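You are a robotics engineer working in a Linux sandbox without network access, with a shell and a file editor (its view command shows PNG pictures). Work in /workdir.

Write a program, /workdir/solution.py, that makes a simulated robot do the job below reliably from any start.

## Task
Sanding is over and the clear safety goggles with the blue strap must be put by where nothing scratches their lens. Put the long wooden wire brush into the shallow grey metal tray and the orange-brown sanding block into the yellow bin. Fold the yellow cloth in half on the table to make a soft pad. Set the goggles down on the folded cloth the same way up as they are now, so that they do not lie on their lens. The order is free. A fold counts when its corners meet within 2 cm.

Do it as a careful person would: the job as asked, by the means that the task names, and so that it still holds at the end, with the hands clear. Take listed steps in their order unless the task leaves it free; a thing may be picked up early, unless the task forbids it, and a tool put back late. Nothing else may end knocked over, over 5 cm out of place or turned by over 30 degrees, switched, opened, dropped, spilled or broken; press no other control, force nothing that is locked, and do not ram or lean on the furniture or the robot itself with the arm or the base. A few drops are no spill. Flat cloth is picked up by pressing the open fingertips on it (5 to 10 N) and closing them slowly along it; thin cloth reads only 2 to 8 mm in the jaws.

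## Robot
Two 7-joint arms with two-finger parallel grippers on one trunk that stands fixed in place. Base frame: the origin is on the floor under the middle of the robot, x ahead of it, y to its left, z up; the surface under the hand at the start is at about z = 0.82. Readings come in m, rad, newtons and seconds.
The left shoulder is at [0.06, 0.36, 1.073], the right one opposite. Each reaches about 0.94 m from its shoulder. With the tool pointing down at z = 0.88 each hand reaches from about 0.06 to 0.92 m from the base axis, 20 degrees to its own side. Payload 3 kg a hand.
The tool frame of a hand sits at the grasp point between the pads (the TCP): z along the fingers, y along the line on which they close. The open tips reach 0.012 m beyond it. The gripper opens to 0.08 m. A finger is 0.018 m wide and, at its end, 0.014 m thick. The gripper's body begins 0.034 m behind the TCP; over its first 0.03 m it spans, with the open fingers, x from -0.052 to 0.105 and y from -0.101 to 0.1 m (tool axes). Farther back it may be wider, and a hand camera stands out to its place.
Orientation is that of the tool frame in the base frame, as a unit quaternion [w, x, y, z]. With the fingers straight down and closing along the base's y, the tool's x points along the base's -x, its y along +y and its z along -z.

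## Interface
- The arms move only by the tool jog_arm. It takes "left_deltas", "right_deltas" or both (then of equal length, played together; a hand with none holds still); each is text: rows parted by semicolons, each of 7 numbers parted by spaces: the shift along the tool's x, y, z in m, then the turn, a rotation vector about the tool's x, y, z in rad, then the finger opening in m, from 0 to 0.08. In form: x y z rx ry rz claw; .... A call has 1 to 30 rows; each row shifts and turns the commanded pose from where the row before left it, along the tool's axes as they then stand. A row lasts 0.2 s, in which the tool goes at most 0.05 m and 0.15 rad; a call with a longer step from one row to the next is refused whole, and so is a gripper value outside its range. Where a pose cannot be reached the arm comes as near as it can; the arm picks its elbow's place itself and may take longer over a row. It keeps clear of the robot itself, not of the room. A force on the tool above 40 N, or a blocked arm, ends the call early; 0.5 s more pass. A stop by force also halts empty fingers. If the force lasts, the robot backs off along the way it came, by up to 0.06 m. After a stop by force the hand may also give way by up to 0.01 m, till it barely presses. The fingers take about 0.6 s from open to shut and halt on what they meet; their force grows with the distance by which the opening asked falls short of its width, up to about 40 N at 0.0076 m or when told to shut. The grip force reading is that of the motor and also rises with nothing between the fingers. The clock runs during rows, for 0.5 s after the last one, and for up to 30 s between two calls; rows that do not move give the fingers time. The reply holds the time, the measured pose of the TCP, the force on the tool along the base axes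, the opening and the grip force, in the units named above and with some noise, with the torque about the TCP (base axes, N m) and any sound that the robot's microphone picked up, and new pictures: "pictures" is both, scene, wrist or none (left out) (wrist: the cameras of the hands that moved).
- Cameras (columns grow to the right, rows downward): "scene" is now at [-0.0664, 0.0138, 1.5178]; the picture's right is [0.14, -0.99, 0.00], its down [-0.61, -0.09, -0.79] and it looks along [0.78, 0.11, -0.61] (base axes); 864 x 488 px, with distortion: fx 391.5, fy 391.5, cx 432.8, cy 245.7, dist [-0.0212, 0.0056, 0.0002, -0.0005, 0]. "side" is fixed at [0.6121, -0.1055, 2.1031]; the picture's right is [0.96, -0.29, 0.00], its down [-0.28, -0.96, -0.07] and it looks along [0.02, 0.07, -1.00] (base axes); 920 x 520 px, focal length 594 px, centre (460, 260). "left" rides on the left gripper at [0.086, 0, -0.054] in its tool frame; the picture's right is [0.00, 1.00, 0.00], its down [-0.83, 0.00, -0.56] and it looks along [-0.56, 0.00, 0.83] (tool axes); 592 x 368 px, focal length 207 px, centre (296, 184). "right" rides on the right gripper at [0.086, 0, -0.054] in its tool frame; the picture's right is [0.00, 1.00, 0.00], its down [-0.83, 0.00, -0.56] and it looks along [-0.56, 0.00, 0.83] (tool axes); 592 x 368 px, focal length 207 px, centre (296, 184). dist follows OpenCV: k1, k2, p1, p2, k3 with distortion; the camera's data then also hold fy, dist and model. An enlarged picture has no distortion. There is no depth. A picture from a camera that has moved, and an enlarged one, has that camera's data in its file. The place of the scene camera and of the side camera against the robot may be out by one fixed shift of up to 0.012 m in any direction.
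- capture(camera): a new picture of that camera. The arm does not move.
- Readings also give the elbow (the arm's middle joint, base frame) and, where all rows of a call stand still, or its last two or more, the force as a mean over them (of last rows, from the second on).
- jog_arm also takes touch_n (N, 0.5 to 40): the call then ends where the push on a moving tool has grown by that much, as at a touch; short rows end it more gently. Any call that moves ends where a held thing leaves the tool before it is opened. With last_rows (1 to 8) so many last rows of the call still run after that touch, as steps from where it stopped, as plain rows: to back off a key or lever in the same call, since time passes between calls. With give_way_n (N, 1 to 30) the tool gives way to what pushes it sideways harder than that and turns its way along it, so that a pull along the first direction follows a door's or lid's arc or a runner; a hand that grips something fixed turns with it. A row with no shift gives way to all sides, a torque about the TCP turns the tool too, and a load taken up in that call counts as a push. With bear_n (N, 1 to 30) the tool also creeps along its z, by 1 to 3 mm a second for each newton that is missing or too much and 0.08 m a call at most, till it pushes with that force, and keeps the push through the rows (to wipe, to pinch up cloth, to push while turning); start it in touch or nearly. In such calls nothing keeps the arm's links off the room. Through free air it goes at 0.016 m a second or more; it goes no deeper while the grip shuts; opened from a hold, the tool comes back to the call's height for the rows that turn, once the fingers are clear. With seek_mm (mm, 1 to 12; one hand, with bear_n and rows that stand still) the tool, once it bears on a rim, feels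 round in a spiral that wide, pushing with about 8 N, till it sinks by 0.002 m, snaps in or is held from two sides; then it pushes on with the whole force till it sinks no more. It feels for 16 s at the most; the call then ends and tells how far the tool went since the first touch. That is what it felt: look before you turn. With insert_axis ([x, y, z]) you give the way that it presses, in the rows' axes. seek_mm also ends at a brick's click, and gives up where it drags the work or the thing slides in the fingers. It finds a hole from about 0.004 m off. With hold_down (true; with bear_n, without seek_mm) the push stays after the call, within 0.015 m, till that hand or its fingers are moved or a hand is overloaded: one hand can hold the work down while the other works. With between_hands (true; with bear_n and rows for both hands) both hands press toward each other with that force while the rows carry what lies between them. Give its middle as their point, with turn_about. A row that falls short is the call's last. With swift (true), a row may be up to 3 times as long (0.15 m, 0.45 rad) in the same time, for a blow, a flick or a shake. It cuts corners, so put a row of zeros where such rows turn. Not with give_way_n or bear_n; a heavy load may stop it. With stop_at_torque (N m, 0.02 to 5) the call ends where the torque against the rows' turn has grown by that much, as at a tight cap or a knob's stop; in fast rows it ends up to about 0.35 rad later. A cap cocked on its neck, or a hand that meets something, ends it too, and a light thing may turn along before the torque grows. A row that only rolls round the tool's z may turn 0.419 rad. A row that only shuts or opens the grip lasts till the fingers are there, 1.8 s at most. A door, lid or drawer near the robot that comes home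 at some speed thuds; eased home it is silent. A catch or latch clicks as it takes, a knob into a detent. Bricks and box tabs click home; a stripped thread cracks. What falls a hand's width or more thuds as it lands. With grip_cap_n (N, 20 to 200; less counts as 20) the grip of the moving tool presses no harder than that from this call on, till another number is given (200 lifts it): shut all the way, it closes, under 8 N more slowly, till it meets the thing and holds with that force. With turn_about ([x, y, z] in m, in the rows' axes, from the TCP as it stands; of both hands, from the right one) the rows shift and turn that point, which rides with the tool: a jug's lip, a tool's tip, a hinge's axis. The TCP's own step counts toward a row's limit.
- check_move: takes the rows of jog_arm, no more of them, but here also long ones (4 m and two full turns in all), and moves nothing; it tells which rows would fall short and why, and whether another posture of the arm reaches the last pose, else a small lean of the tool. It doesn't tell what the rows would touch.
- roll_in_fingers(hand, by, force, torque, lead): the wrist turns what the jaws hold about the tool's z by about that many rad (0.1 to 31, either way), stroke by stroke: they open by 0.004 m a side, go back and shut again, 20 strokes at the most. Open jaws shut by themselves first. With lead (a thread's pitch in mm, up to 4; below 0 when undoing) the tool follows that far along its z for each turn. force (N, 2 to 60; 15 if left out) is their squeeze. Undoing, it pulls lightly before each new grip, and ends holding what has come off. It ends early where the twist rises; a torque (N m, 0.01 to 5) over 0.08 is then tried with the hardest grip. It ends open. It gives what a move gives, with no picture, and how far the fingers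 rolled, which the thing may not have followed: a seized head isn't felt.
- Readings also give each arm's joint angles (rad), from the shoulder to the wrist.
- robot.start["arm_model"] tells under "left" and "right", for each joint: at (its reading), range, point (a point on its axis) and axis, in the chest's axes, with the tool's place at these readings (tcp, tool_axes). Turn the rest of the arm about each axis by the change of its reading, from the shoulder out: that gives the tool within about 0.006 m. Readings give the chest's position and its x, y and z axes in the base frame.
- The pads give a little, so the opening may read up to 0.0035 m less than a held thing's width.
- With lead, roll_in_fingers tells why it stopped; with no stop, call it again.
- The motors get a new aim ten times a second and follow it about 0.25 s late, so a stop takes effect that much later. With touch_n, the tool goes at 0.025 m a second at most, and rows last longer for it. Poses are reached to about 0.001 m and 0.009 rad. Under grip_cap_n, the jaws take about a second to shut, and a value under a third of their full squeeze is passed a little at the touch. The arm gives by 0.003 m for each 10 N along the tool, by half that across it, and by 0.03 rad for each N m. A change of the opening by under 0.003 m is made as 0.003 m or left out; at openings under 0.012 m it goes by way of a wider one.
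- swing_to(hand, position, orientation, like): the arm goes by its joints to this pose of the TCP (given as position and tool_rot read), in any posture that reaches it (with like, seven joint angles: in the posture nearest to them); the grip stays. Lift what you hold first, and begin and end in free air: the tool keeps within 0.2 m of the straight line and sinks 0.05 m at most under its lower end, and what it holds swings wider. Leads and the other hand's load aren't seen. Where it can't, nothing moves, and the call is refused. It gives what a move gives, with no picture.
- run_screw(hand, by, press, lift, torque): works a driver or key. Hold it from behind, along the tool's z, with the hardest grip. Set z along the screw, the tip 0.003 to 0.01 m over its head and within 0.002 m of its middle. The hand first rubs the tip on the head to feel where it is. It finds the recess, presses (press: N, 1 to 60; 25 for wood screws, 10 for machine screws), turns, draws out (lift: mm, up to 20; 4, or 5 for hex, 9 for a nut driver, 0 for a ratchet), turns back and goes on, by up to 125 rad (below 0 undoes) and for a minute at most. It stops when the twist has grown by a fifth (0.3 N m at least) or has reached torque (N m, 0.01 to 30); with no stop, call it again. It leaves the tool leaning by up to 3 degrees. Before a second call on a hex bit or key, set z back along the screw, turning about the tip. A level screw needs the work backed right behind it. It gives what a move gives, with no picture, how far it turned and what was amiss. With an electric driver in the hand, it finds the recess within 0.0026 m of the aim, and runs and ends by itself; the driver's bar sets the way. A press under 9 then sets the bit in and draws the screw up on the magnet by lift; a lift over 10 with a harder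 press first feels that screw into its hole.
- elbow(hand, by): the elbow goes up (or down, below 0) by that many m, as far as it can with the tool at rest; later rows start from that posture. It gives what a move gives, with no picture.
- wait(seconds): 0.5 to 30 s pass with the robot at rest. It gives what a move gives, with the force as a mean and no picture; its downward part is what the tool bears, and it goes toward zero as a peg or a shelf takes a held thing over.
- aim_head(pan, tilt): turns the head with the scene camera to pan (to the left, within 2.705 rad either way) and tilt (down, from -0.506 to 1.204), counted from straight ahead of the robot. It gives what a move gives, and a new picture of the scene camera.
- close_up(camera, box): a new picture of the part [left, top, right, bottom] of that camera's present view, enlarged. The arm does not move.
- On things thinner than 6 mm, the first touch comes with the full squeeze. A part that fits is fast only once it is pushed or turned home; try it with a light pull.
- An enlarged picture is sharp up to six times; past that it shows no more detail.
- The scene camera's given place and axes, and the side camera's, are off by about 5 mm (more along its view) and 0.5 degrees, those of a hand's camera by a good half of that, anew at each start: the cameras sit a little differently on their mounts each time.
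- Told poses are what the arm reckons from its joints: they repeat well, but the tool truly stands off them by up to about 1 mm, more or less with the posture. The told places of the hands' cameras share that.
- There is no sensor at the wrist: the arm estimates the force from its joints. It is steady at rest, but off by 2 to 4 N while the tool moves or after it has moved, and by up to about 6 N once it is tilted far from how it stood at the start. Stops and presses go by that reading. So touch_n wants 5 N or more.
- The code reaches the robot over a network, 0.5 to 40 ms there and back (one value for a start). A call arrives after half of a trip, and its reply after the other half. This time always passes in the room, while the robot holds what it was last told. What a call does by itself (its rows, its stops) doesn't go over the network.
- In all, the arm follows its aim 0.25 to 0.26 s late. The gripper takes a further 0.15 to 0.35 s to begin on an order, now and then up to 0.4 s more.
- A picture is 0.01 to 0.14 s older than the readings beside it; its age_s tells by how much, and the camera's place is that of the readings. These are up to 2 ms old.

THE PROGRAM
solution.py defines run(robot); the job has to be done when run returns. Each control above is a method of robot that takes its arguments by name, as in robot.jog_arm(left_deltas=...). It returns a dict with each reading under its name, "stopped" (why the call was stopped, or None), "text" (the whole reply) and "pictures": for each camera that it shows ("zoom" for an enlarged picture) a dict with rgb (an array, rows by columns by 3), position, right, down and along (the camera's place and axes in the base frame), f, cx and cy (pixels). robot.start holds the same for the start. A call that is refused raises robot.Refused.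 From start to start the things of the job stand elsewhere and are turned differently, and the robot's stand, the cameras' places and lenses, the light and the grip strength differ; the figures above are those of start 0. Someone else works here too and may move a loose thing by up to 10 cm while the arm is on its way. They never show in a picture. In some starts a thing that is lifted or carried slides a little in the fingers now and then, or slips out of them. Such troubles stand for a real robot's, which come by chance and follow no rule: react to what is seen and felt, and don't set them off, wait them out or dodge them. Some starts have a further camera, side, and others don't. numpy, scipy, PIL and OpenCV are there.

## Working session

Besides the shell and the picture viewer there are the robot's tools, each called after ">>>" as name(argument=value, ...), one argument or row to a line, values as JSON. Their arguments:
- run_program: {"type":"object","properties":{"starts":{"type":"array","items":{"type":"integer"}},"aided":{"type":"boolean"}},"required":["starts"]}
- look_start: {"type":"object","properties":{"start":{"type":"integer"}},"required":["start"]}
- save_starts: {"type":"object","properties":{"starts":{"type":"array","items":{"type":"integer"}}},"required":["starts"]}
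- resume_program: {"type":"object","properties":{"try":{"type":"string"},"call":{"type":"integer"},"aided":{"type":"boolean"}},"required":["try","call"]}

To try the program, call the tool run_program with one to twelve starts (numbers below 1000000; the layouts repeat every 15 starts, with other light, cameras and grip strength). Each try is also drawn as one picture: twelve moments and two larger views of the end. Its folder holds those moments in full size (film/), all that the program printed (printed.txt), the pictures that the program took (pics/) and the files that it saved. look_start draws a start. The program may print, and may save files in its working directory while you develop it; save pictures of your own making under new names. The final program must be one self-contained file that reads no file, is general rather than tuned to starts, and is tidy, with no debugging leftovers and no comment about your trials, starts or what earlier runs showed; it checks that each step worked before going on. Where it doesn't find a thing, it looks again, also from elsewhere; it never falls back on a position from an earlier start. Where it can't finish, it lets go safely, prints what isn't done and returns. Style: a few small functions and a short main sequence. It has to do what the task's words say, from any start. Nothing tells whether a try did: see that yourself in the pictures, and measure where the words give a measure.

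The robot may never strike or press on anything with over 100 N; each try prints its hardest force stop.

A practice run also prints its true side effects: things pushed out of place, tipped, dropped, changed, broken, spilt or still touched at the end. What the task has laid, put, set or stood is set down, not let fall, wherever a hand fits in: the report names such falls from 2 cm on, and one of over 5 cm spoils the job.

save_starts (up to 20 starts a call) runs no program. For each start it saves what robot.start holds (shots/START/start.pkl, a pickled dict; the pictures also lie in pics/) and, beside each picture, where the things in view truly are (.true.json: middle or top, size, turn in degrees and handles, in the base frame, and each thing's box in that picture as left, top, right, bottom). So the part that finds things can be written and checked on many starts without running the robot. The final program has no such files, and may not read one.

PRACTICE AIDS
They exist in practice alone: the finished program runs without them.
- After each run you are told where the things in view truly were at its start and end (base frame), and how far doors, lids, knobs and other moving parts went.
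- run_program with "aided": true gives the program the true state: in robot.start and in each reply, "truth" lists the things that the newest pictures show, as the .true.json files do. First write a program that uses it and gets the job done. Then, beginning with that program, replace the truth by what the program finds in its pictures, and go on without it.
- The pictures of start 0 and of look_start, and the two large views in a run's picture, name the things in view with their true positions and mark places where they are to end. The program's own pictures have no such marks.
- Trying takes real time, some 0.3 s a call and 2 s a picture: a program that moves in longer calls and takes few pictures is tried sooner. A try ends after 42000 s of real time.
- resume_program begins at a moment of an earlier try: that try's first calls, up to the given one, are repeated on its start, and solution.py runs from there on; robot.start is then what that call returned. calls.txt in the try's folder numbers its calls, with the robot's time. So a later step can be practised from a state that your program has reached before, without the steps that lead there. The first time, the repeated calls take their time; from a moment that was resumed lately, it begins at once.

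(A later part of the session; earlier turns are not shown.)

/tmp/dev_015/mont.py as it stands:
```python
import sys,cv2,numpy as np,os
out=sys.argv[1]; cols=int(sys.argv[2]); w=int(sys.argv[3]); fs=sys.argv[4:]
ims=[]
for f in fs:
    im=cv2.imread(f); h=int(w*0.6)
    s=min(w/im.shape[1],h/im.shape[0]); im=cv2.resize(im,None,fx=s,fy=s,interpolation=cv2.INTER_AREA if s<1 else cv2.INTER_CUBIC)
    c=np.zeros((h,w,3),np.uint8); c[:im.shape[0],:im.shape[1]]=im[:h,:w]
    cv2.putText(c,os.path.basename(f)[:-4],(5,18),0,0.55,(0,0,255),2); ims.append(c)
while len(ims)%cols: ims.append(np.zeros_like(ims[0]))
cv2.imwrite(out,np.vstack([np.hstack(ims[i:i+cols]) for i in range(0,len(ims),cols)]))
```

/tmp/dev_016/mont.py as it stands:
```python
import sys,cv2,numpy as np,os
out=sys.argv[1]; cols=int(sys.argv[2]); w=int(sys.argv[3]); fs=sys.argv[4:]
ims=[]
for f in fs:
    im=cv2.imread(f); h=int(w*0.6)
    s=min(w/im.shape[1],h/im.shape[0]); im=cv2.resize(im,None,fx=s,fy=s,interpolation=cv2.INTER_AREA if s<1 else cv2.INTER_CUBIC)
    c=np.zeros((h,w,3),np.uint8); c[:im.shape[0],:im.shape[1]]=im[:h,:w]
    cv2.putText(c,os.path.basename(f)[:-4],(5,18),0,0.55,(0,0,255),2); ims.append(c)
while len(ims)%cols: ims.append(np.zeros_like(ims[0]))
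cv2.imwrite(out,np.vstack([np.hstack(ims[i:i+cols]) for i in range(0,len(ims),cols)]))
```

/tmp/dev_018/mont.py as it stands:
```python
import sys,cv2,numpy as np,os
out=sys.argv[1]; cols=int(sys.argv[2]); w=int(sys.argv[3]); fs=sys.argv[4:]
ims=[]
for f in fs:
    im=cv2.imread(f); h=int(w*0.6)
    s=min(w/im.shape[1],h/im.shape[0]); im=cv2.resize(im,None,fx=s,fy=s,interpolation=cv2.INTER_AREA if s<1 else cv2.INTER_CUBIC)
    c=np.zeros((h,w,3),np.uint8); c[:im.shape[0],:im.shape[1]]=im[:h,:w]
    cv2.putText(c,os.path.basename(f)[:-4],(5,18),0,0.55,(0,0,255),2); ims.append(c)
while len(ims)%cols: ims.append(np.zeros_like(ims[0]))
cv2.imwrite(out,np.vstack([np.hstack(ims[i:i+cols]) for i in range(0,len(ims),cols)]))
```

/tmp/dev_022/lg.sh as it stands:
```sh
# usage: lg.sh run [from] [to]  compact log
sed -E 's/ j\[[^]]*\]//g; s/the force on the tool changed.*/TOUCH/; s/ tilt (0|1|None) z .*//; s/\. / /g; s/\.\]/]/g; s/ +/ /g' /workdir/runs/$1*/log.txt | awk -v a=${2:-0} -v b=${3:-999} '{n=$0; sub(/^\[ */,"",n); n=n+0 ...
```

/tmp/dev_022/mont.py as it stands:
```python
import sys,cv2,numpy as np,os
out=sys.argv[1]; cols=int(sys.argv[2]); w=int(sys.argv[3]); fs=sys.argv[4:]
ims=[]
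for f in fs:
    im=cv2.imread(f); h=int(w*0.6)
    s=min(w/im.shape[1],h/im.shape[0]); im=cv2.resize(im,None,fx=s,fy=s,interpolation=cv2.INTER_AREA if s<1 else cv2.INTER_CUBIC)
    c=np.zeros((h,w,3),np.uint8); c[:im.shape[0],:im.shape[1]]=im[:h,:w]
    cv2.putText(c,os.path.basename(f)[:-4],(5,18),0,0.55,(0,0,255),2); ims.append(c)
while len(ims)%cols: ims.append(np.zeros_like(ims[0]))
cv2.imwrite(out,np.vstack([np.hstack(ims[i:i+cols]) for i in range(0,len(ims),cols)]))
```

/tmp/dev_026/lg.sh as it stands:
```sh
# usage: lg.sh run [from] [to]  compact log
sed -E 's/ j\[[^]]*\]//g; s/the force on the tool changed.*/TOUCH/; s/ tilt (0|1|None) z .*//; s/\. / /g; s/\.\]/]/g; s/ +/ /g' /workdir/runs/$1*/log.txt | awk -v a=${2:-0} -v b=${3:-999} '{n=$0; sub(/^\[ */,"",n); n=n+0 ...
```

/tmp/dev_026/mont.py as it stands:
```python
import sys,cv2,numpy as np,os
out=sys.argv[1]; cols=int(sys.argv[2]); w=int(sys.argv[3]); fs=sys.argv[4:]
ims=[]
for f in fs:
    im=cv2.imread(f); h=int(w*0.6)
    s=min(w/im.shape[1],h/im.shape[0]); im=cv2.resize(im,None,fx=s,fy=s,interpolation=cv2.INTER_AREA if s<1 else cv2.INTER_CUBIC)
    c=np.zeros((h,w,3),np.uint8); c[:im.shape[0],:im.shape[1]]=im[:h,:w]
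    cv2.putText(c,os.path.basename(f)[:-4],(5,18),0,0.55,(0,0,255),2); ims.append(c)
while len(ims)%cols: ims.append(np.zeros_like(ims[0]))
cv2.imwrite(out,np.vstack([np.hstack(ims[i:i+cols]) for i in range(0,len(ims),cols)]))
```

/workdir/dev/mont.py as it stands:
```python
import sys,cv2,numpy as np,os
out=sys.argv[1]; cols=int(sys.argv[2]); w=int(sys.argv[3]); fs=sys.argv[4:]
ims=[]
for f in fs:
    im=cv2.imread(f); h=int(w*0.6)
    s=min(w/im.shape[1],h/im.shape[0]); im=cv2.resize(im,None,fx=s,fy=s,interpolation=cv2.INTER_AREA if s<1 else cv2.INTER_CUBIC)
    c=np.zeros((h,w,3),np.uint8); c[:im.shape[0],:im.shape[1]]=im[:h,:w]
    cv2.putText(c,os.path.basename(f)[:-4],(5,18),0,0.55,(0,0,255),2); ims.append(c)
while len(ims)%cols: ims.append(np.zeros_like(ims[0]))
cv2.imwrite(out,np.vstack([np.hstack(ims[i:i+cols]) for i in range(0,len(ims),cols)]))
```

```bash
cd /workdir; cat dev/p5_bench.py dev/p6_job.py dev/p8_main.py
```

```text
# ---------------------------------------------------------------- the bench

WATCH = {"left": (0.44, 0.56, 1.2, -0.6, 0, 0), "right": (0.44, -0.62, 1.2, 0.6, 0, 0)}
SURVEY = ({"left": (0.44, 0.24, 1.22, 0, 0, -0.17), "right": (0.46, -0.27, 1.22, 0, 0, -0.17)},
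          {"left": (0.7, 0.27, 1.15, 0, 0, 0), "right": (0.72, -0.28, 1.15, 0, 0, 0)},
          {"left": (0.42, 0.08, 1.12, 0.6, 0, 0), "right": (0.58, -0.55, 1.15, 0.9, 0, 0)})
MAP_X = MAP_CORNER[0] + MAP_CELL * np.arange(MAP_SIZE[0])


def coloured_cells(views, *colours):
    """The map's cells that show one of these colours."""
    return np.any([view.from_above(view.likeness(colour), MAP_CORNER, MAP_SIZE, TABLE, MAP_CELL) > 0.5
                   for view in views for colour in colours], 0)


def far_edge_of(views):
    """The bench's far edge, which shows against the yellow cabinet behind it."""
    cells = np.uint8(coloured_cells(views, "yellow", "deep yellow", "blue"))
    cells = cv2.morphologyEx(cells, cv2.MORPH_CLOSE, np.ones((7, 7)))
    rows = cells[cells[:, MAP_X > 1.12].mean(1) > 0.6]
    if len(rows) < 20:
        return None
    return np.percentile([MAP_X[(row == 0) & (MAP_X < 1.12)].max() for row in rows], 30)


class Bench:
    """What is known of the things on the bench, and the looks that keep it up to date."""

    def __init__(self, robot):
        self.robot, self.arms = robot, Arms(robot)
        self.grey = {hand: grey_of(robot.start["pictures"][hand]) for hand in HANDS}
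        self.places, self.shapes = {}, dict(SHAPES)
        self.held, self.unsettled, self.failed = {}, set(), []
        self.far_edge, self.fixtures, self.fold_gap = None, None, None

    def view(self, hand):
        hiding = []
        for each in HANDS:
            pose = self.arms.pose(each)
            parts = [BODY] + fingers(self.arms.width(each)) + (self.held[each].parts if each in self.held else [])
            parts += [] if each == hand else [NECK] + FITTINGS
            hiding += [pose[:3] + part @ axes_of(pose).T for part in parts]
        return View(self.robot.capture(camera=hand)["pictures"][hand], self.grey[hand], hiding)

    def loose(self):
        return [name for name in self.places if name not in [load.name for load in self.held.values()]]

    def parts(self, name):
        return [placed(part, self.places[name]) for part in self.shapes[name].solid]

    def sight(self, name, views, near=None):
        """The best fit in these views, near a place or else anywhere on the bench."""
        areas = [(np.array([self.far_edge - 0.3, view.eye[1], 0]), 0.34) if near is None else (near, 0.12)
                 for view in views]
        fits = []
        for shapes in ([SHAPES[name]], TOPPLED.get(name, [])):
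            if all(fit.quality < 0.6 for fit in fits):
                fits += [locate(view, shape, *area, self.far_edge)
                         for shape in shapes for view, area in zip(views, areas)]
        return max(fits, key=lambda fit: fit.quality)

    def find(self, name, views, anywhere=False):
        """Finds a thing near its last place, or anywhere. Tells whether it was seen."""
        if not anywhere and name not in self.places:
            return False
        fit = self.sight(name, views, self.sight(name, views).place if anywhere else self.places[name])
        if fit.quality > fit.shape.least_fit:
            self.places[name], self.shapes[name] = fit.place, fit.shape
        return fit.quality > fit.shape.least_fit

    def follow(self, name, views):
        """Like find, for poorer views: the place only changes if the thing has clearly been moved."""
        fit = self.sight(name, views, self.places[name])
        moved = np.linalg.norm(fit.place[:2] - self.places[name][:2]) > 0.025
        seen = fit.quality > fit.shape.least_fit + 0.15 * moved
        if seen and moved:
            self.places[name], self.shapes[name] = fit.place, fit.shape
        return seen

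    def look(self, hand, names):
        """Looks for things with this hand's camera, and for those that it misses with the other one."""
        views = [self.view(hand)]
        for name in self.loose():
            if name not in names and np.linalg.norm(self.places[name][:2] - self.arms.pose(hand)[:2]) < 0.25:
                self.follow(name, views)
        missed = [name for name in names if not self.find(name, views)]
        views = missed and [self.view(OTHER[hand])]
        return all([self.follow(name, views) for name in missed])

    def survey(self, names, from_nearer=False):
        """Looks over the whole bench, from other places too while one of these things stays unseen."""
        self.arms.travel(SURVEY[0])
        self.arms.relax()
        for stations in SURVEY[1:] + SURVEY[:1] if from_nearer else SURVEY:
            self.arms.travel(stations)
            views = [self.view(hand) for hand in HANDS]
            self.far_edge = self.far_edge or far_edge_of(views)
            if self.far_edge:
                for name in set(self.loose()) - set(names):
                    self.follow(name, views)
                known = len(self.places)
                names = [name for name in names
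                         if not (self.find(name, views) or self.find(name, views, anywhere=True))]
                if len(self.places) > known:
                    self.map_fixtures(views)
                if not names:
                    return
        raise Trouble("cannot see the " + " or the ".join(names or ["bench"]))

    def map_fixtures(self, views):
        """Maps the other coloured things, the bench's front lip and the wall behind it."""
        known = sum(view.outline([np.vstack(SHAPES[name].solid)], place, MAP_CORNER, MAP_SIZE, TABLE, MAP_CELL, 0.02)
                    for view in views for name, place in self.places.items())
        others = np.uint8(coloured_cells(views, "bright yellow", "blue") & (known == 0))
        others = cv2.morphologyEx(others, cv2.MORPH_OPEN, np.ones((9, 9)))
        self.fixtures = np.float32(TABLE + 0.042 * others * (MAP_X < self.far_edge - 0.02))
        self.fixtures[:, MAP_X < self.far_edge - 0.597] = TABLE + 0.066
        self.fixtures[:, MAP_X > self.far_edge + 0.072] = 2

    def maps(self, rooms, name=None):
        """Heights that the hand has to stay above: one map for each room left round all but the named thing."""
        parts = [part for other in self.loose() if other not in (name, "cloth", "pad") for part in self.parts(other)]
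        others = np.maximum(height_map(parts), self.fixtures)
        widened = (grown(others + (others > TABLE + 0.01) * np.float32(room / 2), round(room / MAP_CELL))
                   for room in rooms)
        return [np.maximum(heights, TABLE + 0.003) for heights in widened]

    def room(self, name, places):
        """How far the thing would be from all others and from the far edge, at each of these places."""
        taken = np.uint8((self.fixtures > TABLE + 0.01) | (MAP_X > self.far_edge))
        for other in set(self.places) - {name}:
            fill(taken, (np.vstack(self.parts(other))[:, :2] - MAP_CORNER) / MAP_CELL)
        room = cv2.distanceTransform(1 - taken, cv2.DIST_L2, 5) - cv2.distanceTransform(taken, cv2.DIST_L2, 5)
        rim = np.unique(box_points(self.shapes[name]) @ [1, 1j, 0])
        rims = places[:, :1] + 1j * places[:, 1:2] + np.exp(1j * places[:, 2:]) * rim
        return MAP_CELL * room[map_cells(np.dstack([rims.real, rims.imag]))].min(1)

    def free_spots(self, name, hand):
        """Bare places on the bench to put a thing by, cheapest where it is near and well in this hand's reach."""
        sideways = [place[1] for place in self.places.values()]
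        places = combos(np.arange(self.far_edge - 0.55, self.far_edge - 0.05, 0.02),
                        np.arange(min(sideways), max(sideways), 0.02), np.radians(np.arange(0, 360, 30)))
        room = self.room(name, places)
        spots = as_spots(places, room, hand)[room > 0.012]
        spots[:, 4] += np.linalg.norm(spots[:, :2] - self.places[name][:2], axis=1) / 0.1
        return cheapest_spots(spots, 800)


# ---------------------------------------------------------------- taking and putting

Load = namedtuple("Load", "name grip height parts points")


def handle_of(bench, name):
    return EDGE_HANDLE if bench.shapes[name].solid is BLOCK_ON_EDGE else HANDLES[name]


def planner(bench, name, handle, own_heights=None):
    """Gives a function that finds a grip's best pose at some spots, among the other things as they now stand."""
    maps, swept, points = bench.maps(CLEARANCES, name), swept_points(handle.opening), hand_points(handle.opening)

    def clearing(hand, poses):
        over_itself = 0 if own_heights is None else rises(hand, poses, points, [own_heights])
        return np.maximum(rises(hand, poses, swept, maps), over_itself)

    return lambda grip, spots, taking=False: best_pose(grip, spots, clearing, bench.failed, taking)


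def ranked(plans):
    """The plans that can be had, best first, with their grips' awkwardness counted in."""
    plans = [plan._replace(cost=plan.cost + awkwardness(plan.grip)) for plan in plans if np.isfinite(plan.cost)]
    return sorted(plans, key=lambda plan: plan.cost)


def ways_to_take(bench, name, grips):
    """Plans for taking a thing where it lies. Mere fingertips can be set on it at any yaw, also off its middle."""
    best = planner(bench, name, grips[0].handle, grown(height_map(bench.parts(name)), 2) + 0.002)
    spots = np.r_[bench.places[name], 0, 0][None]
    if grips[0].handle is FINGERTIPS:
        spots = np.array([[*placed([0.6 * along, 0, 0], bench.places[name])[:2], yaw, 0, abs(along) / 0.018]
                          for along in HANDLES[name].along[::3] for yaw in np.radians(np.arange(-90, 90, 15))])
    return ranked(best(grip, spots, taking=True) for grip in grips)


def relay_spots(bench, name, grip):
    """Free spots from which this grip can take the thing."""
    best, spots = planner(bench, name, grip.handle), bench.free_spots(name, grip.hand)
    spots[:, 4] = [best(grip, spot[None], taking=True).cost for spot in spots]
    return cheapest_spots(spots, 80)


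def with_drag(bench, name, plan):
    """Adds the spot, a straight and free way off, where the thing is best gripped, or else lies nearest."""
    hand, handle, points = plan.grip.hand, handle_of(bench, name), hand_points(FINGERTIPS.opening)
    lengths, yaws = combos(np.arange(0, 0.11, 0.02), np.radians(np.arange(0, 360, 15))).T
    shifts = np.c_[lengths * np.cos(yaws), lengths * np.sin(yaws), np.zeros((len(yaws), 4))]
    poses, places = plan.pose + shifts, bench.places[name] + shifts[:, :3]
    room, rise = bench.room(name, places), rises(hand, poses, points, bench.maps([0.004], name))[0]
    free = (room > min(room[0], 0.01) - 0.003) & (rise < 0.001) & (stretch(hand, poses + HOVER) < 0.714)
    free = np.logical_and.accumulate(free.reshape(len(set(lengths)), -1)).ravel() & (lengths > 0)
    spots, best = as_spots(places, room, hand)[free], planner(bench, name, handle)
    ends = [best(grip, spots, taking=True) for grip in grips_of(handle._replace(along=(0,))) if free.any()]
    ends = [(end.cost, end.spot) for end in ranked(ends)] + [(30 + spot[4], spot) for spot in spots]
    cost, spot = min(ends, key=lambda end: end[0], default=(np.inf, None))
    return plan._replace(cost=plan.cost + cost, spot=spot)


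def plan_dragging(bench, name):
    """The best drag. A thing that lies in or on another is not dragged."""
    plans = ranked(with_drag(bench, name, plan) for plan in ways_to_take(bench, name, grips_of(FINGERTIPS))[:12])
    if not plans or bench.room(name, bench.places[name][None])[0] < -0.03:
        raise Trouble(f"no hand reaches the {name}")
    return plans[0]


def plan_taking(bench, name):
    """The best grip for the whole way, or else for putting the thing by to grip it anew, or else for dragging it."""
    grips = grips_of(handle_of(bench, name))
    best, takes = planner(bench, name, grips[0].handle), ways_to_take(bench, name, grips)
    if not takes:
        return plan_dragging(bench, name)

    def cheapest(plans, spots):
        return min((plan._replace(cost=plan.cost + best(plan.grip, spots).cost) for plan in plans),
                   key=lambda plan: plan.cost)

    there = goal_spots(name, bench.places[GOALS[name].name])
    direct = cheapest(takes, there)
    if direct.cost > 7:
        lasts = ranked(best(grip, there) for grip in grips)
        if not lasts:
            raise Trouble(f"no pose reaches the {GOALS[name].name}")
        spots = relay_spots(bench, name, lasts[0].grip)
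        relay = cheapest(takes[:25], spots)
        if relay.cost + lasts[0].cost + 2.5 < direct.cost:
            return relay._replace(relay=spots)
    return direct if np.isfinite(direct.cost) else plan_dragging(bench, name)


def plan_putting(bench, hand, spots):
    load = bench.held[hand]
    if spots is None:
        spots = goal_spots(load.name, bench.places[GOALS[load.name].name])
    plan = planner(bench, load.name, load.grip.handle)(load.grip, spots + [0, 0, 0, load.height, 0])
    if not np.isfinite(plan.cost):
        raise Trouble(f"no pose to set the {load.name} down")
    return plan


def hover_over(bench, name):
    """Hovers over the planned grip and looks again, until what it sees no longer changes the plan."""
    arms, plan = bench.arms, plan_taking(bench, name)
    for _ in range(4):
        hand, shape = plan.grip.hand, bench.shapes[name]
        arms.travel({OTHER[hand]: WATCH[OTHER[hand]]})
        arms.travel({hand: plan.pose + HOVER})
        if not bench.look(hand, [name]):
            bench.failed.append(plan.pose)
            raise Trouble(f"the {name} is not seen from above")
        for same in ways_to_take(bench, name, [plan.grip]):
            if close(same.pose, plan.pose, 0.025, 0.3) and bench.shapes[name] is shape:
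                arms.claw[hand] = plan.grip.handle.opening
                arms.go({hand: [same.pose + HOVER]})
                return plan._replace(pose=same.pose)
        plan = plan_taking(bench, name)
    raise Trouble("the plan keeps changing")


def drag(bench, name, plan):
    """Draws a thing to where it can be gripped, with the fingertips pressed on its top."""
    arms, hand, plan = bench.arms, plan.grip.hand, with_drag(bench, name, plan)
    if plan.spot is None or not 0.003 < arms.lower(hand, plan.pose - HOVER * 0.11) < 0.02:
        bench.failed.append(plan.pose)
        arms.go({hand: [plan.pose + HOVER]}, 0.025)
        raise Trouble(f"the fingertips could not draw the {name}")
    pressed, way = arms.pose(hand) - HOVER * 0.015, np.r_[plan.spot[:2] - bench.places[name][:2], 0, 0, 0, 0]
    arms.move({hand: [pressed, pressed + way]}, 0.006)
    arms.go({hand: [pressed + way + HOVER]}, 0.025)


def take(bench, name, plan):
    """Goes down, grips the thing and checks that it is in the jaws."""
    arms, hand, handle = bench.arms, plan.grip.hand, plan.grip.handle
    short = arms.lower(hand, plan.pose)
    if short > 0.015:
        bench.failed.append(plan.pose)
        raise Trouble(f"the hand met something on its way down to the {name}")
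    arms.grip({hand: 0}, grip_cap_n=handle.squeeze)
    if not handle.widths[0] < arms.width(hand) < handle.widths[1]:
        raise Trouble(f"the jaws missed the {name}")
    level = plan.pose * [1, 1, 1, 1, 0, 1] + [0, 0, short, 0, 0, 0]
    box = box_points(bench.shapes[name])
    box[:, 2] -= np.maximum(plan.grip.along * (plan.grip.along - box[:, 0]), 0) / 0.2  # the longer end may sag
    *parts, points = [(placed(part, bench.places[name]) - level[:3]) @ axes_of(level)
                      for part in bench.shapes[name].solid + [box]]
    bench.held[hand] = Load(name, plan.grip, level[2] - TABLE - handle.height, parts, points)
    bench.unsettled.add(name)


def carry(bench, hand, pose):
    """Brings the load over a pose by the way that lets it stay lowest, just clear of what stands there."""
    load, start, maps = bench.held[hand], bench.arms.pose(hand), bench.maps([0.02])
    points, ways = np.r_[hand_points(load.grip.handle.opening), load.points], []
    for reach in (0.68, 0.74, 0.8, 0.62):
        way = spaced([route(hand, start, pose, reach)], 0.027)[0] * [1, 1, 0, 1, 1, 1]
        heights = np.maximum(rises(hand, way, points, maps)[0] + 0.013, pose[2] + 0.021)
        rows = np.arange(len(way))
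        way[:, 2] = np.max(np.minimum(heights, pose[2] + 0.14) - 0.027 * abs(rows - rows[:, None]), axis=1)
        ways.append((np.sum(heights - pose[2]) + 9 * (stretch(hand, way).max() > 0.714), way))
    bench.arms.go({hand: min(ways, key=lambda way: way[0])[1]})
    if bench.arms.width(hand) < load.grip.handle.widths[0]:
        raise Trouble("it slipped out of the jaws")


def put(bench, hand, spots):
    """Sets the held thing down on one of these spots, or without any in its goal, and lets go."""
    arms, name = bench.arms, bench.held[hand].name
    for _ in range(3):
        carry(bench, hand, plan_putting(bench, hand, spots).pose)
        if spots is None:
            bench.look(hand, [GOALS[name].name])
        plan = plan_putting(bench, hand, spots)
        carry(bench, hand, plan.pose)
        if arms.lower(hand, plan.pose - HOVER * 0.02) < 0.028:
            arms.grip({hand: plan.grip.handle.opening})
            bench.places[name] = plan.spot[:3]
            bench.unsettled.discard(bench.held.pop(hand).name)
            return arms.go({hand: [plan.pose + HOVER]}, 0.025)
        bench.failed.append(plan.pose)
    raise Trouble(f"something is in the way under the {name}")


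def still_holds(bench, hand):
    if hand in bench.held:
        bench.arms.grip({hand: 0})
        if bench.arms.width(hand) < 0.008:
            del bench.held[hand]
    return hand in bench.held


def unload(bench, hand):
    """Sets down what is still in the jaws: on a free spot if one is in reach, or else straight below."""
    arms = bench.arms
    with contextlib.suppress(Trouble):
        if still_holds(bench, hand):
            put(bench, hand, bench.free_spots(bench.held[hand].name, hand))
    if still_holds(bench, hand):
        arms.move({hand: [np.r_[arms.pose(hand)[:2], TABLE + 0.02, arms.pose(hand)[3:]]]}, 0.004, touch_n=6)


def let_go(bench):
    """Leaves both hands empty, open and clear of the bench."""
    arms = bench.arms
    for hand in HANDS:
        with contextlib.suppress(Trouble):
            unload(bench, hand)
        bench.held.pop(hand, None)
        with contextlib.suppress(Trouble):
            if arms.claw[hand] < 0.03:
                arms.grip({hand: OPEN})
            if arms.pose(hand)[2] < TABLE + 0.14:
                arms.move({hand: [arms.pose(hand) + HOVER]}, 0.025)


def in_goal(bench, name):
    goal = GOALS[name]
    return margin(name, bench.places[name], bench.places[goal.name]) > -goal.slack


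def put_away(bench, name):
    """Brings a thing to its goal, in as many grips as it takes, until it has been set down and is seen there."""
    pair = [name, GOALS[name].name]
    if "pad" in pair and bench.fold_gap is None:
        raise Trouble("the cloth is not folded")
    troubles, seen = [f"the {name} is not seen in its place"], all(each in bench.places for each in pair)
    for tries_left in range(10, -1, -1):
        if not seen:
            bench.survey(pair, from_nearer=troubles.count(troubles[-1]) % 2 == 0)
        if in_goal(bench, name) and not (name in bench.unsettled and tries_left):
            return
        if not tries_left:
            raise Trouble(troubles[-1])
        try:
            plan = hover_over(bench, name)
            if plan.grip.handle is FINGERTIPS:
                drag(bench, name, plan)
            else:
                take(bench, name, plan)
                put(bench, plan.grip.hand, plan.relay)
            seen = bench.look(plan.grip.hand, pair if in_goal(bench, name) else [name])
        except Trouble as trouble:
            print(f"{name}: {trouble}")
            troubles, seen = troubles + [str(trouble)], False
            let_go(bench)


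# ---------------------------------------------------------------- the job

def attempt(bench, step, *arguments):
    """Runs a step. If it fails, lets go and gives the reason."""
    try:
        step(bench, *arguments)
    except Trouble as trouble:
        let_go(bench)
        return trouble


def run(robot):
    bench = Bench(robot)
    attempt(bench, Bench.survey, ["cloth", "bin", "tray", "block", "brush", "goggles"])
    for _ in range(2):  # the second round only redoes what is not seen to be done
        troubles = {"block into the bin": attempt(bench, put_away, "block"),
                    "brush into the tray": attempt(bench, put_away, "brush"),
                    "folding the cloth": attempt(bench, fold),
                    "goggles onto the cloth": attempt(bench, put_away, "goggles")}
        attempt(bench, Bench.survey, [])
    undone = [f"{step} ({trouble})" for step, trouble in troubles.items() if trouble]
    print("Not done: " + "; ".join(undone) if undone else "All done.")
```

```bash
cd /workdir; ls runs/032_start69 runs/032_start69/film; ls runs/032_start69/pics | sed -n 1,80p | tr '\n' ' '; sh dev/lg.sh 032_start69 40 70 | cut -c1-170; cat dev/p1_shapes.py
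```

```text
runs/032_start69:
calls.txt
film
film.png
log.txt
pics
printed.txt
solution.py
views.pkl

runs/032_start69/film:
00_0s.png
01_42s.png
02_69s.png
03_97s.png
04_126s.png
05_150s.png
06_198s.png
07_235s.png
08_294s.png
09_372s.png
10_443s.png
11_530s.png
000_left.json 000_left.png 000_right.json 000_right.png 000_scene.json 000_scene.png 000_side.json 000_side.png 002_left.json 002_left.png 003_right.json 003_right.png 008_right.json 008_right.png 012_right.json 012_right.png 016_right.json 016_right.png 024_right.json 024_right.png 033_right.json 033_right.png 037_left.json 037_left.png 048_left.json 048_left.png 049_right.json 049_right.png 053_left.json 053_left.png 066_left.json 066_left.png 067_right.json 067_right.png 071_left.json 071_left.png 085_left.json 085_left.png 086_right.json 086_right.png 089_left.json 089_left.png 090_right.json 090_right.png 092_left.json 092_left.png 093_right.json 093_right.png 094_left.json 094_left.png 096_right.json 096_right.png 098_left.json 098_left.png 099_right.json 099_right.png 105_left.json 105_left.png 106_right.json 106_right.png 112_left.json 112_left.png 113_right.json 113_right.png 116_left.json 116_left.png 117_right.json 117_right.png 122_left.json 122_left.png 123_right.json 123_right.png 129_left.json 129_left.png 130_right.json 130_right.png 133_left.json 133_left.png 134_right.json 134_right.png [ 40 112.2] view left
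[ 40 112.2] fit brush 0.79 [796 272] -12 err [-3 1] 1
[ 41 113.8] lx2 796 272 975 ypr -12 -15 0 w79.7 F[-1, -1, 0] 
[ 42 119.1] lx24 797 272 867 ypr -12 -15 -0 w79.7 F[0, -1, -1] {'touch_n': 8} 
[ 43 122.0] lx12 796 271 845 ypr -13 -15 0 w79.7 F[-3, -2, -2] {'touch_n': 5} 
[ 44 123.6] lx2 796 272 845 ypr -13 -15 -0 w28.0 F[-3, -2, -2] {'grip_cap_n': 200} 
[ 44 123.6] take done ['brush']
[ 44 123.6] plan_putting cost 0.4 left s0 571 -244 849 ypr -114 -15 0 r0.682 0.0s
[ 45 124.9] lx24 769 207 869 ypr -25 -15 0 w0.0 F[-1, -1, -1] stopped in row 4 (left hand): the held thing left the tool; the commanded pose is now the 
[ 45 124.9] put TROUBLE it slipped out of the jaws
[ 46 125.8] lx2 769 207 869 ypr -25 -15 -0 w0.0 F[-1, -1, -1] 
[ 47 127.3] lx2 769 207 869 ypr -25 -15 -0 w79.5 F[-1, -1, -1] 
[ 48 129.2] lx7 768 207 999 ypr -25 -15 -0 w79.5 F[-2, -2, -1] 
[ 48 129.2] let_go done []
[ 49 132.5] lx13 440 240 1219 ypr -0 -10 0 w79.5 F[-1, -1, -2] | rx13 460 -270 1220 ypr -0 -10 0 w80.0 F[0, -2, 0] 
[ 50 132.5] view left
[ 51 132.5] view right
[ 51 132.5] fit block 0.43 [ 800 -308] 179 err [ 4 -7] 6 tilt 8 z [0.824, 0.868]
[ 51 132.5] fit BLOCK0 0.37 [ 801 -308] -162 err [ 5 -7] 25 tilt 8 z [0.824, 0.868]
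[ 51 132.5] fit BLOCK1 0.46 [ 801 -305] 173 err [ 5 -4] -0 tilt 8 z [0.824, 0.868]
[ 51 132.5] fit cloth 0.99 [495 85] -2 err [-4 3] -2
[ 51 132.5] fit cloth 0.91 [491 72] -1 err [ -8 -10] -1
[ 51 132.5] fit bin 0.93 [ 787 -272] -7 err [-9 14] 0
[ 51 132.5] fit bin 0.87 [ 784 -283] -6 err [-12 3] 1
[ 51 132.5] fit goggles 0.92 [577 337] 167 err [-5 -0] -1
[ 51 132.5] fit goggles 0.53 [585 301] 114 err [ 3 -36] -54
[ 51 132.5] fit brush 0.37 [778 238] -10 err [-15 -8] 4 tilt 85 z [0.818, 0.849]
[ 51 132.5] fit BRUSH0 0.65 [780 240] -13 err [-13 -6] 1 tilt 85 z [0.818, 0.849]
[ 51 132.5] fit tray 0.56 [ 570 -244] -90 err [-1 7] 0
[ 51 132.5] fit tray 0.60 [ 569 -254] -90 err [-2 -4] 0
[ 51 132.5] plan_taking cost 0.5 left s0 780 240 845 ypr -13 -15 0 r0.593 0.1s
[ 52 139.5] rx10 440 -620 1201 ypr 34 -0 -0 w80.0 F[-1, 0, 1] 
[ 53 142.6] lx13 779 241 974 ypr -13 -15 -0 w79.5 F[0, -2, -1] 
[ 54 142.6] view left
[ 54 142.6] fit goggles 0.39 [783 526] -81 err [201 189] 111
[ 54 142.6] fit brush 0.40 [770 243] -16 err [-23 -3] -2 tilt 85 z [0.818, 0.849]
[ 54 142.6] fit BRUSH0 0.76 [787 236] -13 err [ -6 -10] 1 tilt 85 z [0.818, 0.849]
[ 55 144.5] lx2 787 235 975 ypr -13 -15 -0 w79.5 F[0, -1, -2] 
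[ 56 149.8] lx24 789 235 863 ypr -13 -15 -0 w79.5 F[0, -2, -1] {'touch_n': 8} 
[ 57 152.5] lx11 787 236 846 ypr -13 -15 -0 w79.5 F[0, -1, -1] {'touch_n': 5} 
[ 58 154.2] ** MOVED wire brush [0.793, 0.246, 0.834] -> [0.791, 0.234, 0.834] -13.0 90
[ 58 154.2] lx2 787 236 845 ypr -13 -15 0 w37.8 F[0, -2, -1] {'grip_cap_n': 200} 
[ 58 154.2] take done ['brush']
[ 58 154.2] plan_putting cost 0.4 left s0 569 -254 850 ypr -66 -15 0 r0.662 0.0s
[ 59 158.9] lx26 546 -184 904 ypr -63 -15 0 w0.0 F[-1, 0, -2] stopped in row 21 (left hand): the held thing left the tool; the commanded pose is now the
[ 59 158.9] put TROUBLE it slipped out of the jaws
[ 60 159.8] lx2 546 -184 904 ypr -63 -15 0 w0.0 F[-1, 1, -2] 
[ 61 161.7] lx2 546 -184 904 ypr -63 -15 0 w79.7 F[-1, 1, -2] 
[ 62 163.6] lx7 547 -184 1034 ypr -63 -15 0 w79.7 F[0, -1, -2] 
[ 62 163.6] let_go done []
[ 63 167.1] lx14 440 240 1221 ypr -0 -10 0 w79.7 F[0, 0, -2] | rx14 460 -270 1220 ypr -0 -10 -0 w80.0 F[1, -2, 0] 
[ 64 169.2] lx8 700 270 1148 ypr -0 -0 -0 w79.7 F[0, 1, 0] | rx8 720 -280 1149 ypr 0 0 0 w80.0 F[-1, -1, 0] 
[ 65 169.2] view left
[ 66 169.2] view right
[ 66 169.2] fit block 0.40 [ 802 -352] 174 err [ 6 -51] 1 tilt 8 z [0.824, 0.868]
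[ 66 169.2] fit block 0.86 [ 803 -306] 173 err [ 7 -5] 0 tilt 8 z [0.824, 0.868]
[ 66 169.2] fit cloth 0.45 [497 81] -1 err [-2 -1] -1
[ 66 169.2] fit bin 0.68 [ 792 -278] -6 err [-4 8] 1
[ 66 169.2] fit bin 0.84 [ 793 -288] -8 err [-3 -2] -1
[ 66 169.2] fit goggles 0.46 [582 337] 163 err [-0 0] -5
[ 66 169.2] fit BRUSH0 0.51 [ 583 -114] -60 err [-10 -3] -0 tilt 85 z [0.853, 0.884]
[ 66 169.2] fit tray 0.39 [ 570 -250] -89 err [-1 -1] 1
[ 66 169.2] fit tray 0.37 [ 526 -296] 0 err [-45 -46] -90
[ 67 181.2] lx12 420 79 1123 ypr 35 0 0 w79.7 F[-1, 0, -1] | rx12 580 -550 1150 ypr 52 -0 -0 w80.0 F[0, -2, 0] 
[ 68 181.2] view left
[ 69 181.2] view right
[ 69 181.2] fit block 0.71 [ 803 -299] 180 err [7 2] 7 tilt 8 z [0.824, 0.868]
[ 69 181.2] fit cloth 0.98 [495 82] -1 err [-4 0] -1
[ 69 181.2] fit cloth 0.66 [508 64] -1 err [ 9 -18] -1
[ 69 181.2] fit goggles 0.74 [576 331] 171 err [-6 -6] 3
[ 69 181.2] fit bin 0.67 [ 789 -280] -9 err [-7 6] -2
[ 69 181.2] fit bin 0.82 [ 791 -296] -11 err [ -5 -10] -4
[ 69 181.2] fit brush 0.46 [ 594 -125] -61 err [ 1 -14] -1 tilt 85 z [0.853, 0.884]
[ 69 181.2] fit BRUSH0 0.67 [ 601 -122] -60 err [ 8 -11] -0 tilt 85 z [0.853, 0.884]
[ 70 190.0] lx10 441 240 1220 ypr -0 -9 -0 w79.7 F[-1, -2, -1] | rx10 461 -270 1222 ypr 0 -10 0 w80.0 F[0, 0, 0] 
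"""Brush into the tray, block into the bin, cloth folded in half, goggles onto the cloth.

Things are found by fitting their outlines to the hand cameras' pictures. Grips and set-downs
are chosen against a height map of the bench, and each step is checked with a new look.
A thing's place is (x, y, yaw); a hand's pose is (x, y, z, yaw, roll, pitch).
"""
import contextlib
import itertools
from collections import namedtuple

import cv2
import numpy as np
from scipy.ndimage import maximum_filter
from scipy.spatial.transform import Rotation

HANDS = ("left", "right")
SIDE = {"left": 1, "right": -1}
OTHER = {"left": "right", "right": "left"}
TABLE = 0.82
OPEN = 0.08


class Trouble(Exception):
    """A step did not go as planned."""


# ---------------------------------------------------------------- shapes

def combos(*values):
    return np.array(list(itertools.product(*values)), float)


def slab(x, y, bottom, top):
    return combos((-x, x), (-y, y), (bottom, top))


def walls(outline, depth=None):
    """Upright panels that hang from a line of points, down to the bench or by a given depth."""
    top = np.array(outline, float)
    foot = top * [1, 1, 0] if depth is None else top - [0, 0, depth]
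    return [np.r_[top[i:i + 2], foot[i:i + 2]] for i in range(len(top) - 1)]


def mirrored(half):
    return [(-x, y, z) for x, y, z in half[::-1]] + list(half)


BLOCK = [np.r_[slab(0.054, 0.032, 0.004, 0.027), slab(0.047, 0.025, 0.027, 0.035)]]
BLOCK_ON_EDGE = [slab(0.054, 0.016, 0.002, 0.067)]
BRUSH = [np.r_[slab(0.115, 0.014, 0.026, 0.034), slab(0.111, 0.01, 0.022, 0.038)]]
TRAY_RIM = mirrored([(0, 0.0835, 0.035), (0.1285, 0.0835, 0.035), (0.1285, -0.0835, 0.035), (0, -0.0835, 0.035)])
BIN = walls(mirrored([(0, 0.11, 0.1), (0.075, 0.11, 0.1), (0.075, -0.055, 0.1), (0.075, -0.073, 0.083),
                      (0.075, -0.092, 0.067), (0.075, -0.11, 0.05), (0, -0.11, 0.05)]))
BIN_SIDES = [np.r_[combos((x,), (-0.11, 0.11), (0.047,)), combos((x,), (-0.055, 0.11), (0.096,))]
             for x in (-0.075, 0.075)]
BIN_FACES = BIN_SIDES + [combos((-0.075, 0.075), (0.11,), (0.047, 0.096)), slab(0.075, 0.11, 0, 0.047)]
STRAP = walls(mirrored([(0.016, 0.078, 0.026), (0.044, 0.069, 0.029), (0.066, 0.052, 0.034),
                        (0.079, 0.026, 0.042), (0.079, -0.002, 0.0485)]), 0.02)
FRAME = [np.array(mirrored([(0.035, -0.032, 0.077), (0.035, -0.078, 0.077)]))] + [
    combos((side * 0.035, side * 0.08), (-0.07, -0.005), (0, 0.074)) for side in (-1, 1)]
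CLOTH = [slab(0.13, 0.13, 0, 0.002)]
PAD = [slab(0.0625, 0.13, 0, 0.006)]

# The parts that show the colour, their extra thickness, the parts that are in the hand's way,
# the turn after which the thing looks the same, and the overlap that counts as having seen it.
Shape = namedtuple("Shape", "colour coloured thickness solid period least_fit")
SHAPES = {
    "brush": Shape("wood", BRUSH, 0, BRUSH, np.pi, 0.5),
    "block": Shape("orange", BLOCK, 0, BLOCK, np.pi, 0.5),
    "goggles": Shape("blue", STRAP, 0.0021, STRAP + FRAME, 2 * np.pi, 0.53),
    "tray": Shape("bright line", walls(TRAY_RIM, 0.001), 0.003, walls(TRAY_RIM), np.pi, 0.45),
    "bin": Shape("deep yellow", BIN_FACES, 0, BIN, 2 * np.pi, 0.55),
    "cloth": Shape("yellow", CLOTH, 0, CLOTH, np.pi / 2, 0.7),
    "pad": Shape("yellow", PAD, 0, PAD, np.pi, 0.45),
}
TOPPLED = {  # the other ways that a thing may lie after a fall
    "brush": [SHAPES["brush"]._replace(coloured=[slab(0.115, 0.006, 0.016, 0.028)])],
    "block": [Shape("orange or red", parts, 0, parts, np.pi, 0.5) for parts in (BLOCK_ON_EDGE, BLOCK)],
}


def turned(points, yaw):
    c, s = np.cos(yaw), np.sin(yaw)
    return np.asarray(points) @ np.array([[c, s, 0], [-s, c, 0], [0, 0, 1]])


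def placed(points, place):
    return turned(points, place[2]) + [place[0], place[1], TABLE]


def wrapped(angle, period=2 * np.pi):
    return (angle + period / 2) % period - period / 2


def close(pose, other, distance, angle):
    return np.linalg.norm(pose[:3] - other[:3]) < distance and np.abs(wrapped(pose[3:] - other[3:])).max() < angle


def fill(image, points, value=1):
    hull = cv2.convexHull(np.round(np.clip(points, -3000, 3000) * 8).astype(np.int32))
    cv2.fillConvexPoly(image, hull, value, shift=3)


def grown(image, cells):
    return cv2.dilate(image, cv2.getStructuringElement(cv2.MORPH_ELLIPSE, (2 * cells + 1,) * 2))
```

```bash
cd /workdir; cat dev/p2_see.py
```

```text
# ---------------------------------------------------------------- seeing

COLOURS = {  # ranges of hue (degrees from yellow toward red), chroma and lightness, against the bench's grey
    "wood": ((19, 55), (0.12, 0.38), (0.45, 9)),
    "orange": ((25, 55), (0.33, 0.95), (0.25, 9)),
    "orange or red": ((25, 85), (0.4, 0.95), (-0.5, 9)),
    "yellow": ((-10, 23), (0.42, 1.0), (-0.3, 9)),
    "bright yellow": ((-10, 30), (0.42, 9), (0.25, 9)),
    "deep yellow": ((-10, 30), (0.76, 9), (-9, 9)),
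    "blue": ((175, 245), (0.17, 9), (-9, 9)),
}

Fit = namedtuple("Fit", "quality covered place shape")


def tints(rgb):
    red, green, blue = np.log(cv2.GaussianBlur(rgb.astype(np.float32), (0, 0), 0.6) + 8).transpose(2, 0, 1)
    return np.dstack([red - green, green - blue, red])


def grey_of(picture):
    """The camera's colour cast and exposure, from its darker neutral pixels."""
    pixels = tints(picture["rgb"])
    neutral = (np.hypot(pixels[..., 0], pixels[..., 1]) < 0.45) & (picture["rgb"].max(2) < 245)
    return np.percentile(pixels[neutral], 30, axis=0).astype(np.float32)


def between(values, limits, softness):
    return np.clip(np.minimum(values - limits[0], limits[1] - values) / softness + 0.5, 0, 1)


class View:
    """One undistorted picture, with the parts blanked that the hands and their loads hide."""

    def __init__(self, picture, grey, hiding=()):
        self.eye = np.array(picture["position"], float)
        lens = [[picture["f"], 0, picture["cx"]], [0, picture["f"], picture["cy"]], [0, 0, 1]]
        self.camera = np.array(lens) @ np.array([picture["right"], picture["down"], picture["along"]])
        red, yellow, self.light = (tints(picture["rgb"]) - grey).transpose(2, 0, 1).copy()
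        self.hue, self.chroma = (np.degrees(np.arctan2(red, yellow)) + 90) % 360 - 90, np.hypot(red, yellow)
        self.washed_out = between(picture["rgb"][..., 0].astype(np.float32), (243, 999), 12) * (self.chroma < 0.6)
        hidden = np.zeros(red.shape, np.uint8)
        for part in hiding:
            rays = (part - self.eye) @ self.camera.T
            if rays[:, 2].max() > 0:
                fill(hidden, rays[:, :2] / np.maximum(rays[:, 2:], 0.005))
        self.clear = 1 - grown(hidden, 6).astype(np.float32)

    def likeness(self, colour):
        if colour == "bright line":
            ridge = cv2.morphologyEx(self.light, cv2.MORPH_TOPHAT, np.ones((7, 7)))
            return grown(between(ridge, (0.25, 9), 0.4) * between(self.chroma, (-1, 0.2), 0.1), 1) * self.clear
        hue, chroma, light = COLOURS[colour]
        return (between(self.hue, (hue[0] - 28 * self.washed_out, hue[1]), 8)
                * between(self.chroma, chroma, min(chroma[0] / 2, 0.2)) * between(self.light, light, 0.4) * self.clear)

    def from_above(self, image, corner, size, z, cell=0.001):
        """The image laid onto the level z, with columns along x and rows along y."""
        plane = np.c_[[cell, 0, 0], [0, cell, 0], np.r_[corner, z] - self.eye]
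        return cv2.warpPerspective(image.astype(np.float32), self.camera @ plane, size,
                                   flags=cv2.WARP_INVERSE_MAP | cv2.INTER_LINEAR)

    def outline(self, parts, place, corner, size, z, cell, thickness=0.0):
        """How from_above shows these parts if they stand at this place."""
        image = np.zeros(size[::-1], np.uint8)
        for part in parts:
            rays = placed(part, place) - self.eye
            points = self.eye[:2] + rays[:, :2] * (z - self.eye[2]) / np.minimum(rays[:, 2:], -0.01)
            fill(image, (points - corner) / cell)
        return grown(image, round(thickness / cell))


def half_span(view, shape, near, z):
    """How far the outline can reach from the thing's middle, as seen from above."""
    rays = np.vstack([placed(np.vstack(shape.coloured), (*near, yaw)) for yaw in np.arange(0, 6.3, 0.4)]) - view.eye
    return min(np.abs(view.eye[:2] + rays[:, :2] * (z - view.eye[2]) / rays[:, 2:] - near).max() + 0.025, 0.35)


def search(view, shape, likeness, near, radius, z, cell=0.004):
    """Rough places within radius of near, with the best fitting ones first."""
    half, shift = int(half_span(view, shape, near, z) / cell), int(radius / cell)
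    side = 2 * (half + shift) + 1
    fine = (view.from_above(image, near - (half + shift + 0.375) * cell, (4 * side,) * 2, z, cell / 4)
            for image in (likeness, view.clear))
    colour, clear = (cv2.resize(image, (side, side), interpolation=cv2.INTER_AREA) for image in fine)
    corner, size = near - half * cell, (2 * half + 1,) * 2
    yaws, overlaps = np.arange(0, shape.period, np.radians(5)), []
    for yaw in yaws:
        inside = np.float32(view.outline(shape.coloured, (*near, yaw), corner, size, z, cell, shape.thickness))
        round_it = grown(inside, 3) - inside
        union = cv2.matchTemplate(np.dstack([0.4 + 0.6 * clear, colour]), np.dstack([inside, round_it]), cv2.TM_CCORR)
        overlaps.append(cv2.matchTemplate(colour, inside, cv2.TM_CCORR) / (union + 1))
    overlaps = np.array(overlaps)
    peaks = np.argwhere(overlaps == maximum_filter(overlaps, (1, 15, 15)))
    turn, row, column = peaks[np.argsort(-overlaps[tuple(peaks.T)])[:1500]].T
    return np.c_[near + (np.c_[column, row] - shift) * cell, yaws[turn]]


def refine(view, shape, likeness, place, z, cell=0.001):
    """Nudges a place until the outline covers the most colour."""
    half = int((half_span(view, shape, place[:2], z) + 0.02) / cell)
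    corner, size = place[:2] - half * cell, (2 * half + 1,) * 2
    colour, clear = (view.from_above(image, corner, size, z, cell) for image in (likeness, view.clear))
    gain = colour - 0.3 * clear

    def outline(at, parts=shape.coloured):
        return view.outline(parts, at, corner, size, z, cell, shape.thickness)

    def covered(at):
        inside = outline(at)
        return cv2.mean(gain, inside)[0] * cv2.countNonZero(inside)

    best = covered(place)
    for step in (0.004, 0.002, 0.001, 0.0005):
        for _ in range(12):
            tries = place + step * np.r_[np.eye(3), -np.eye(3)] * [1, 1, 12]
            scores = [covered(at) for at in tries]
            if max(scores) <= best:
                break
            best, place = max(scores), tries[np.argmax(scores)]
    purity = np.sum(colour * grown(outline(place), 4)) / (np.sum(colour * grown(outline(place), 18)) + 1)
    parts = [outline(place, [part]) for part in shape.coloured]
    shown = np.abs([cv2.mean(colour + 0.25 * (1 - clear), part)[0] for part in parts])
    weights = np.sqrt([cv2.countNonZero(part) + 1 for part in parts])
    return Fit(purity * np.average(np.sqrt(shown), weights=weights) ** 2, best, place, shape)


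def distinct(rows, differ, count):
    """The first rows that differ from all that were picked before them."""
    while len(rows) and count:
        yield rows[0]
        rows, count = rows[differ(rows, rows[0])], count - 1


def locate(view, shape, near, radius, far_edge):
    """The best fit on the bench near a place: at the likeliest spots, each turned several ways."""
    likeness, z = view.likeness(shape.colour), TABLE + np.vstack(shape.coloured)[:, 2].mean()
    unmoved = refine(view, shape, likeness, near, z)
    fits = [unmoved._replace(quality=unmoved.quality + 0.03, covered=unmoved.covered * 1.02)]
    spots = search(view, shape, likeness, near[:2], radius, z)[:, :2]
    spots = spots[spots[:, 0] < far_edge]
    for spot in distinct(spots, lambda a, b: np.linalg.norm(a - b, axis=1) > 0.1, round(12 * radius)):
        places = search(view, shape, likeness, spot, 0.06, z)
        places = distinct(places, lambda a, b: abs(wrapped(a[:, 2] - b[2], shape.period)) > 0.9, 4)
        fits += [refine(view, shape, likeness, place, z) for place in places]
    likeliest = max(fits, key=lambda fit: fit.quality * (fit.place[0] < far_edge - 0.02))
    rivals = [fit for fit in fits if np.linalg.norm(fit.place[:2] - likeliest.place[:2]) < 0.07]
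    best = max(rivals, key=lambda fit: fit.covered)
    place = np.r_[best.place[:2], near[2] + wrapped(best.place[2] - near[2], shape.period)]
    return best._replace(quality=best.quality * (place[0] < far_edge - 0.02), place=place)
```

```bash
cd /workdir; python3 dev/mont.py /tmp/m69.png 2 750 runs/032_start69/pics/085_left.png runs/032_start69/pics/086_right.png runs/032_start69/pics/093_right.png runs/032_start69/film/06_198s.png
```

```text
(no output)
```

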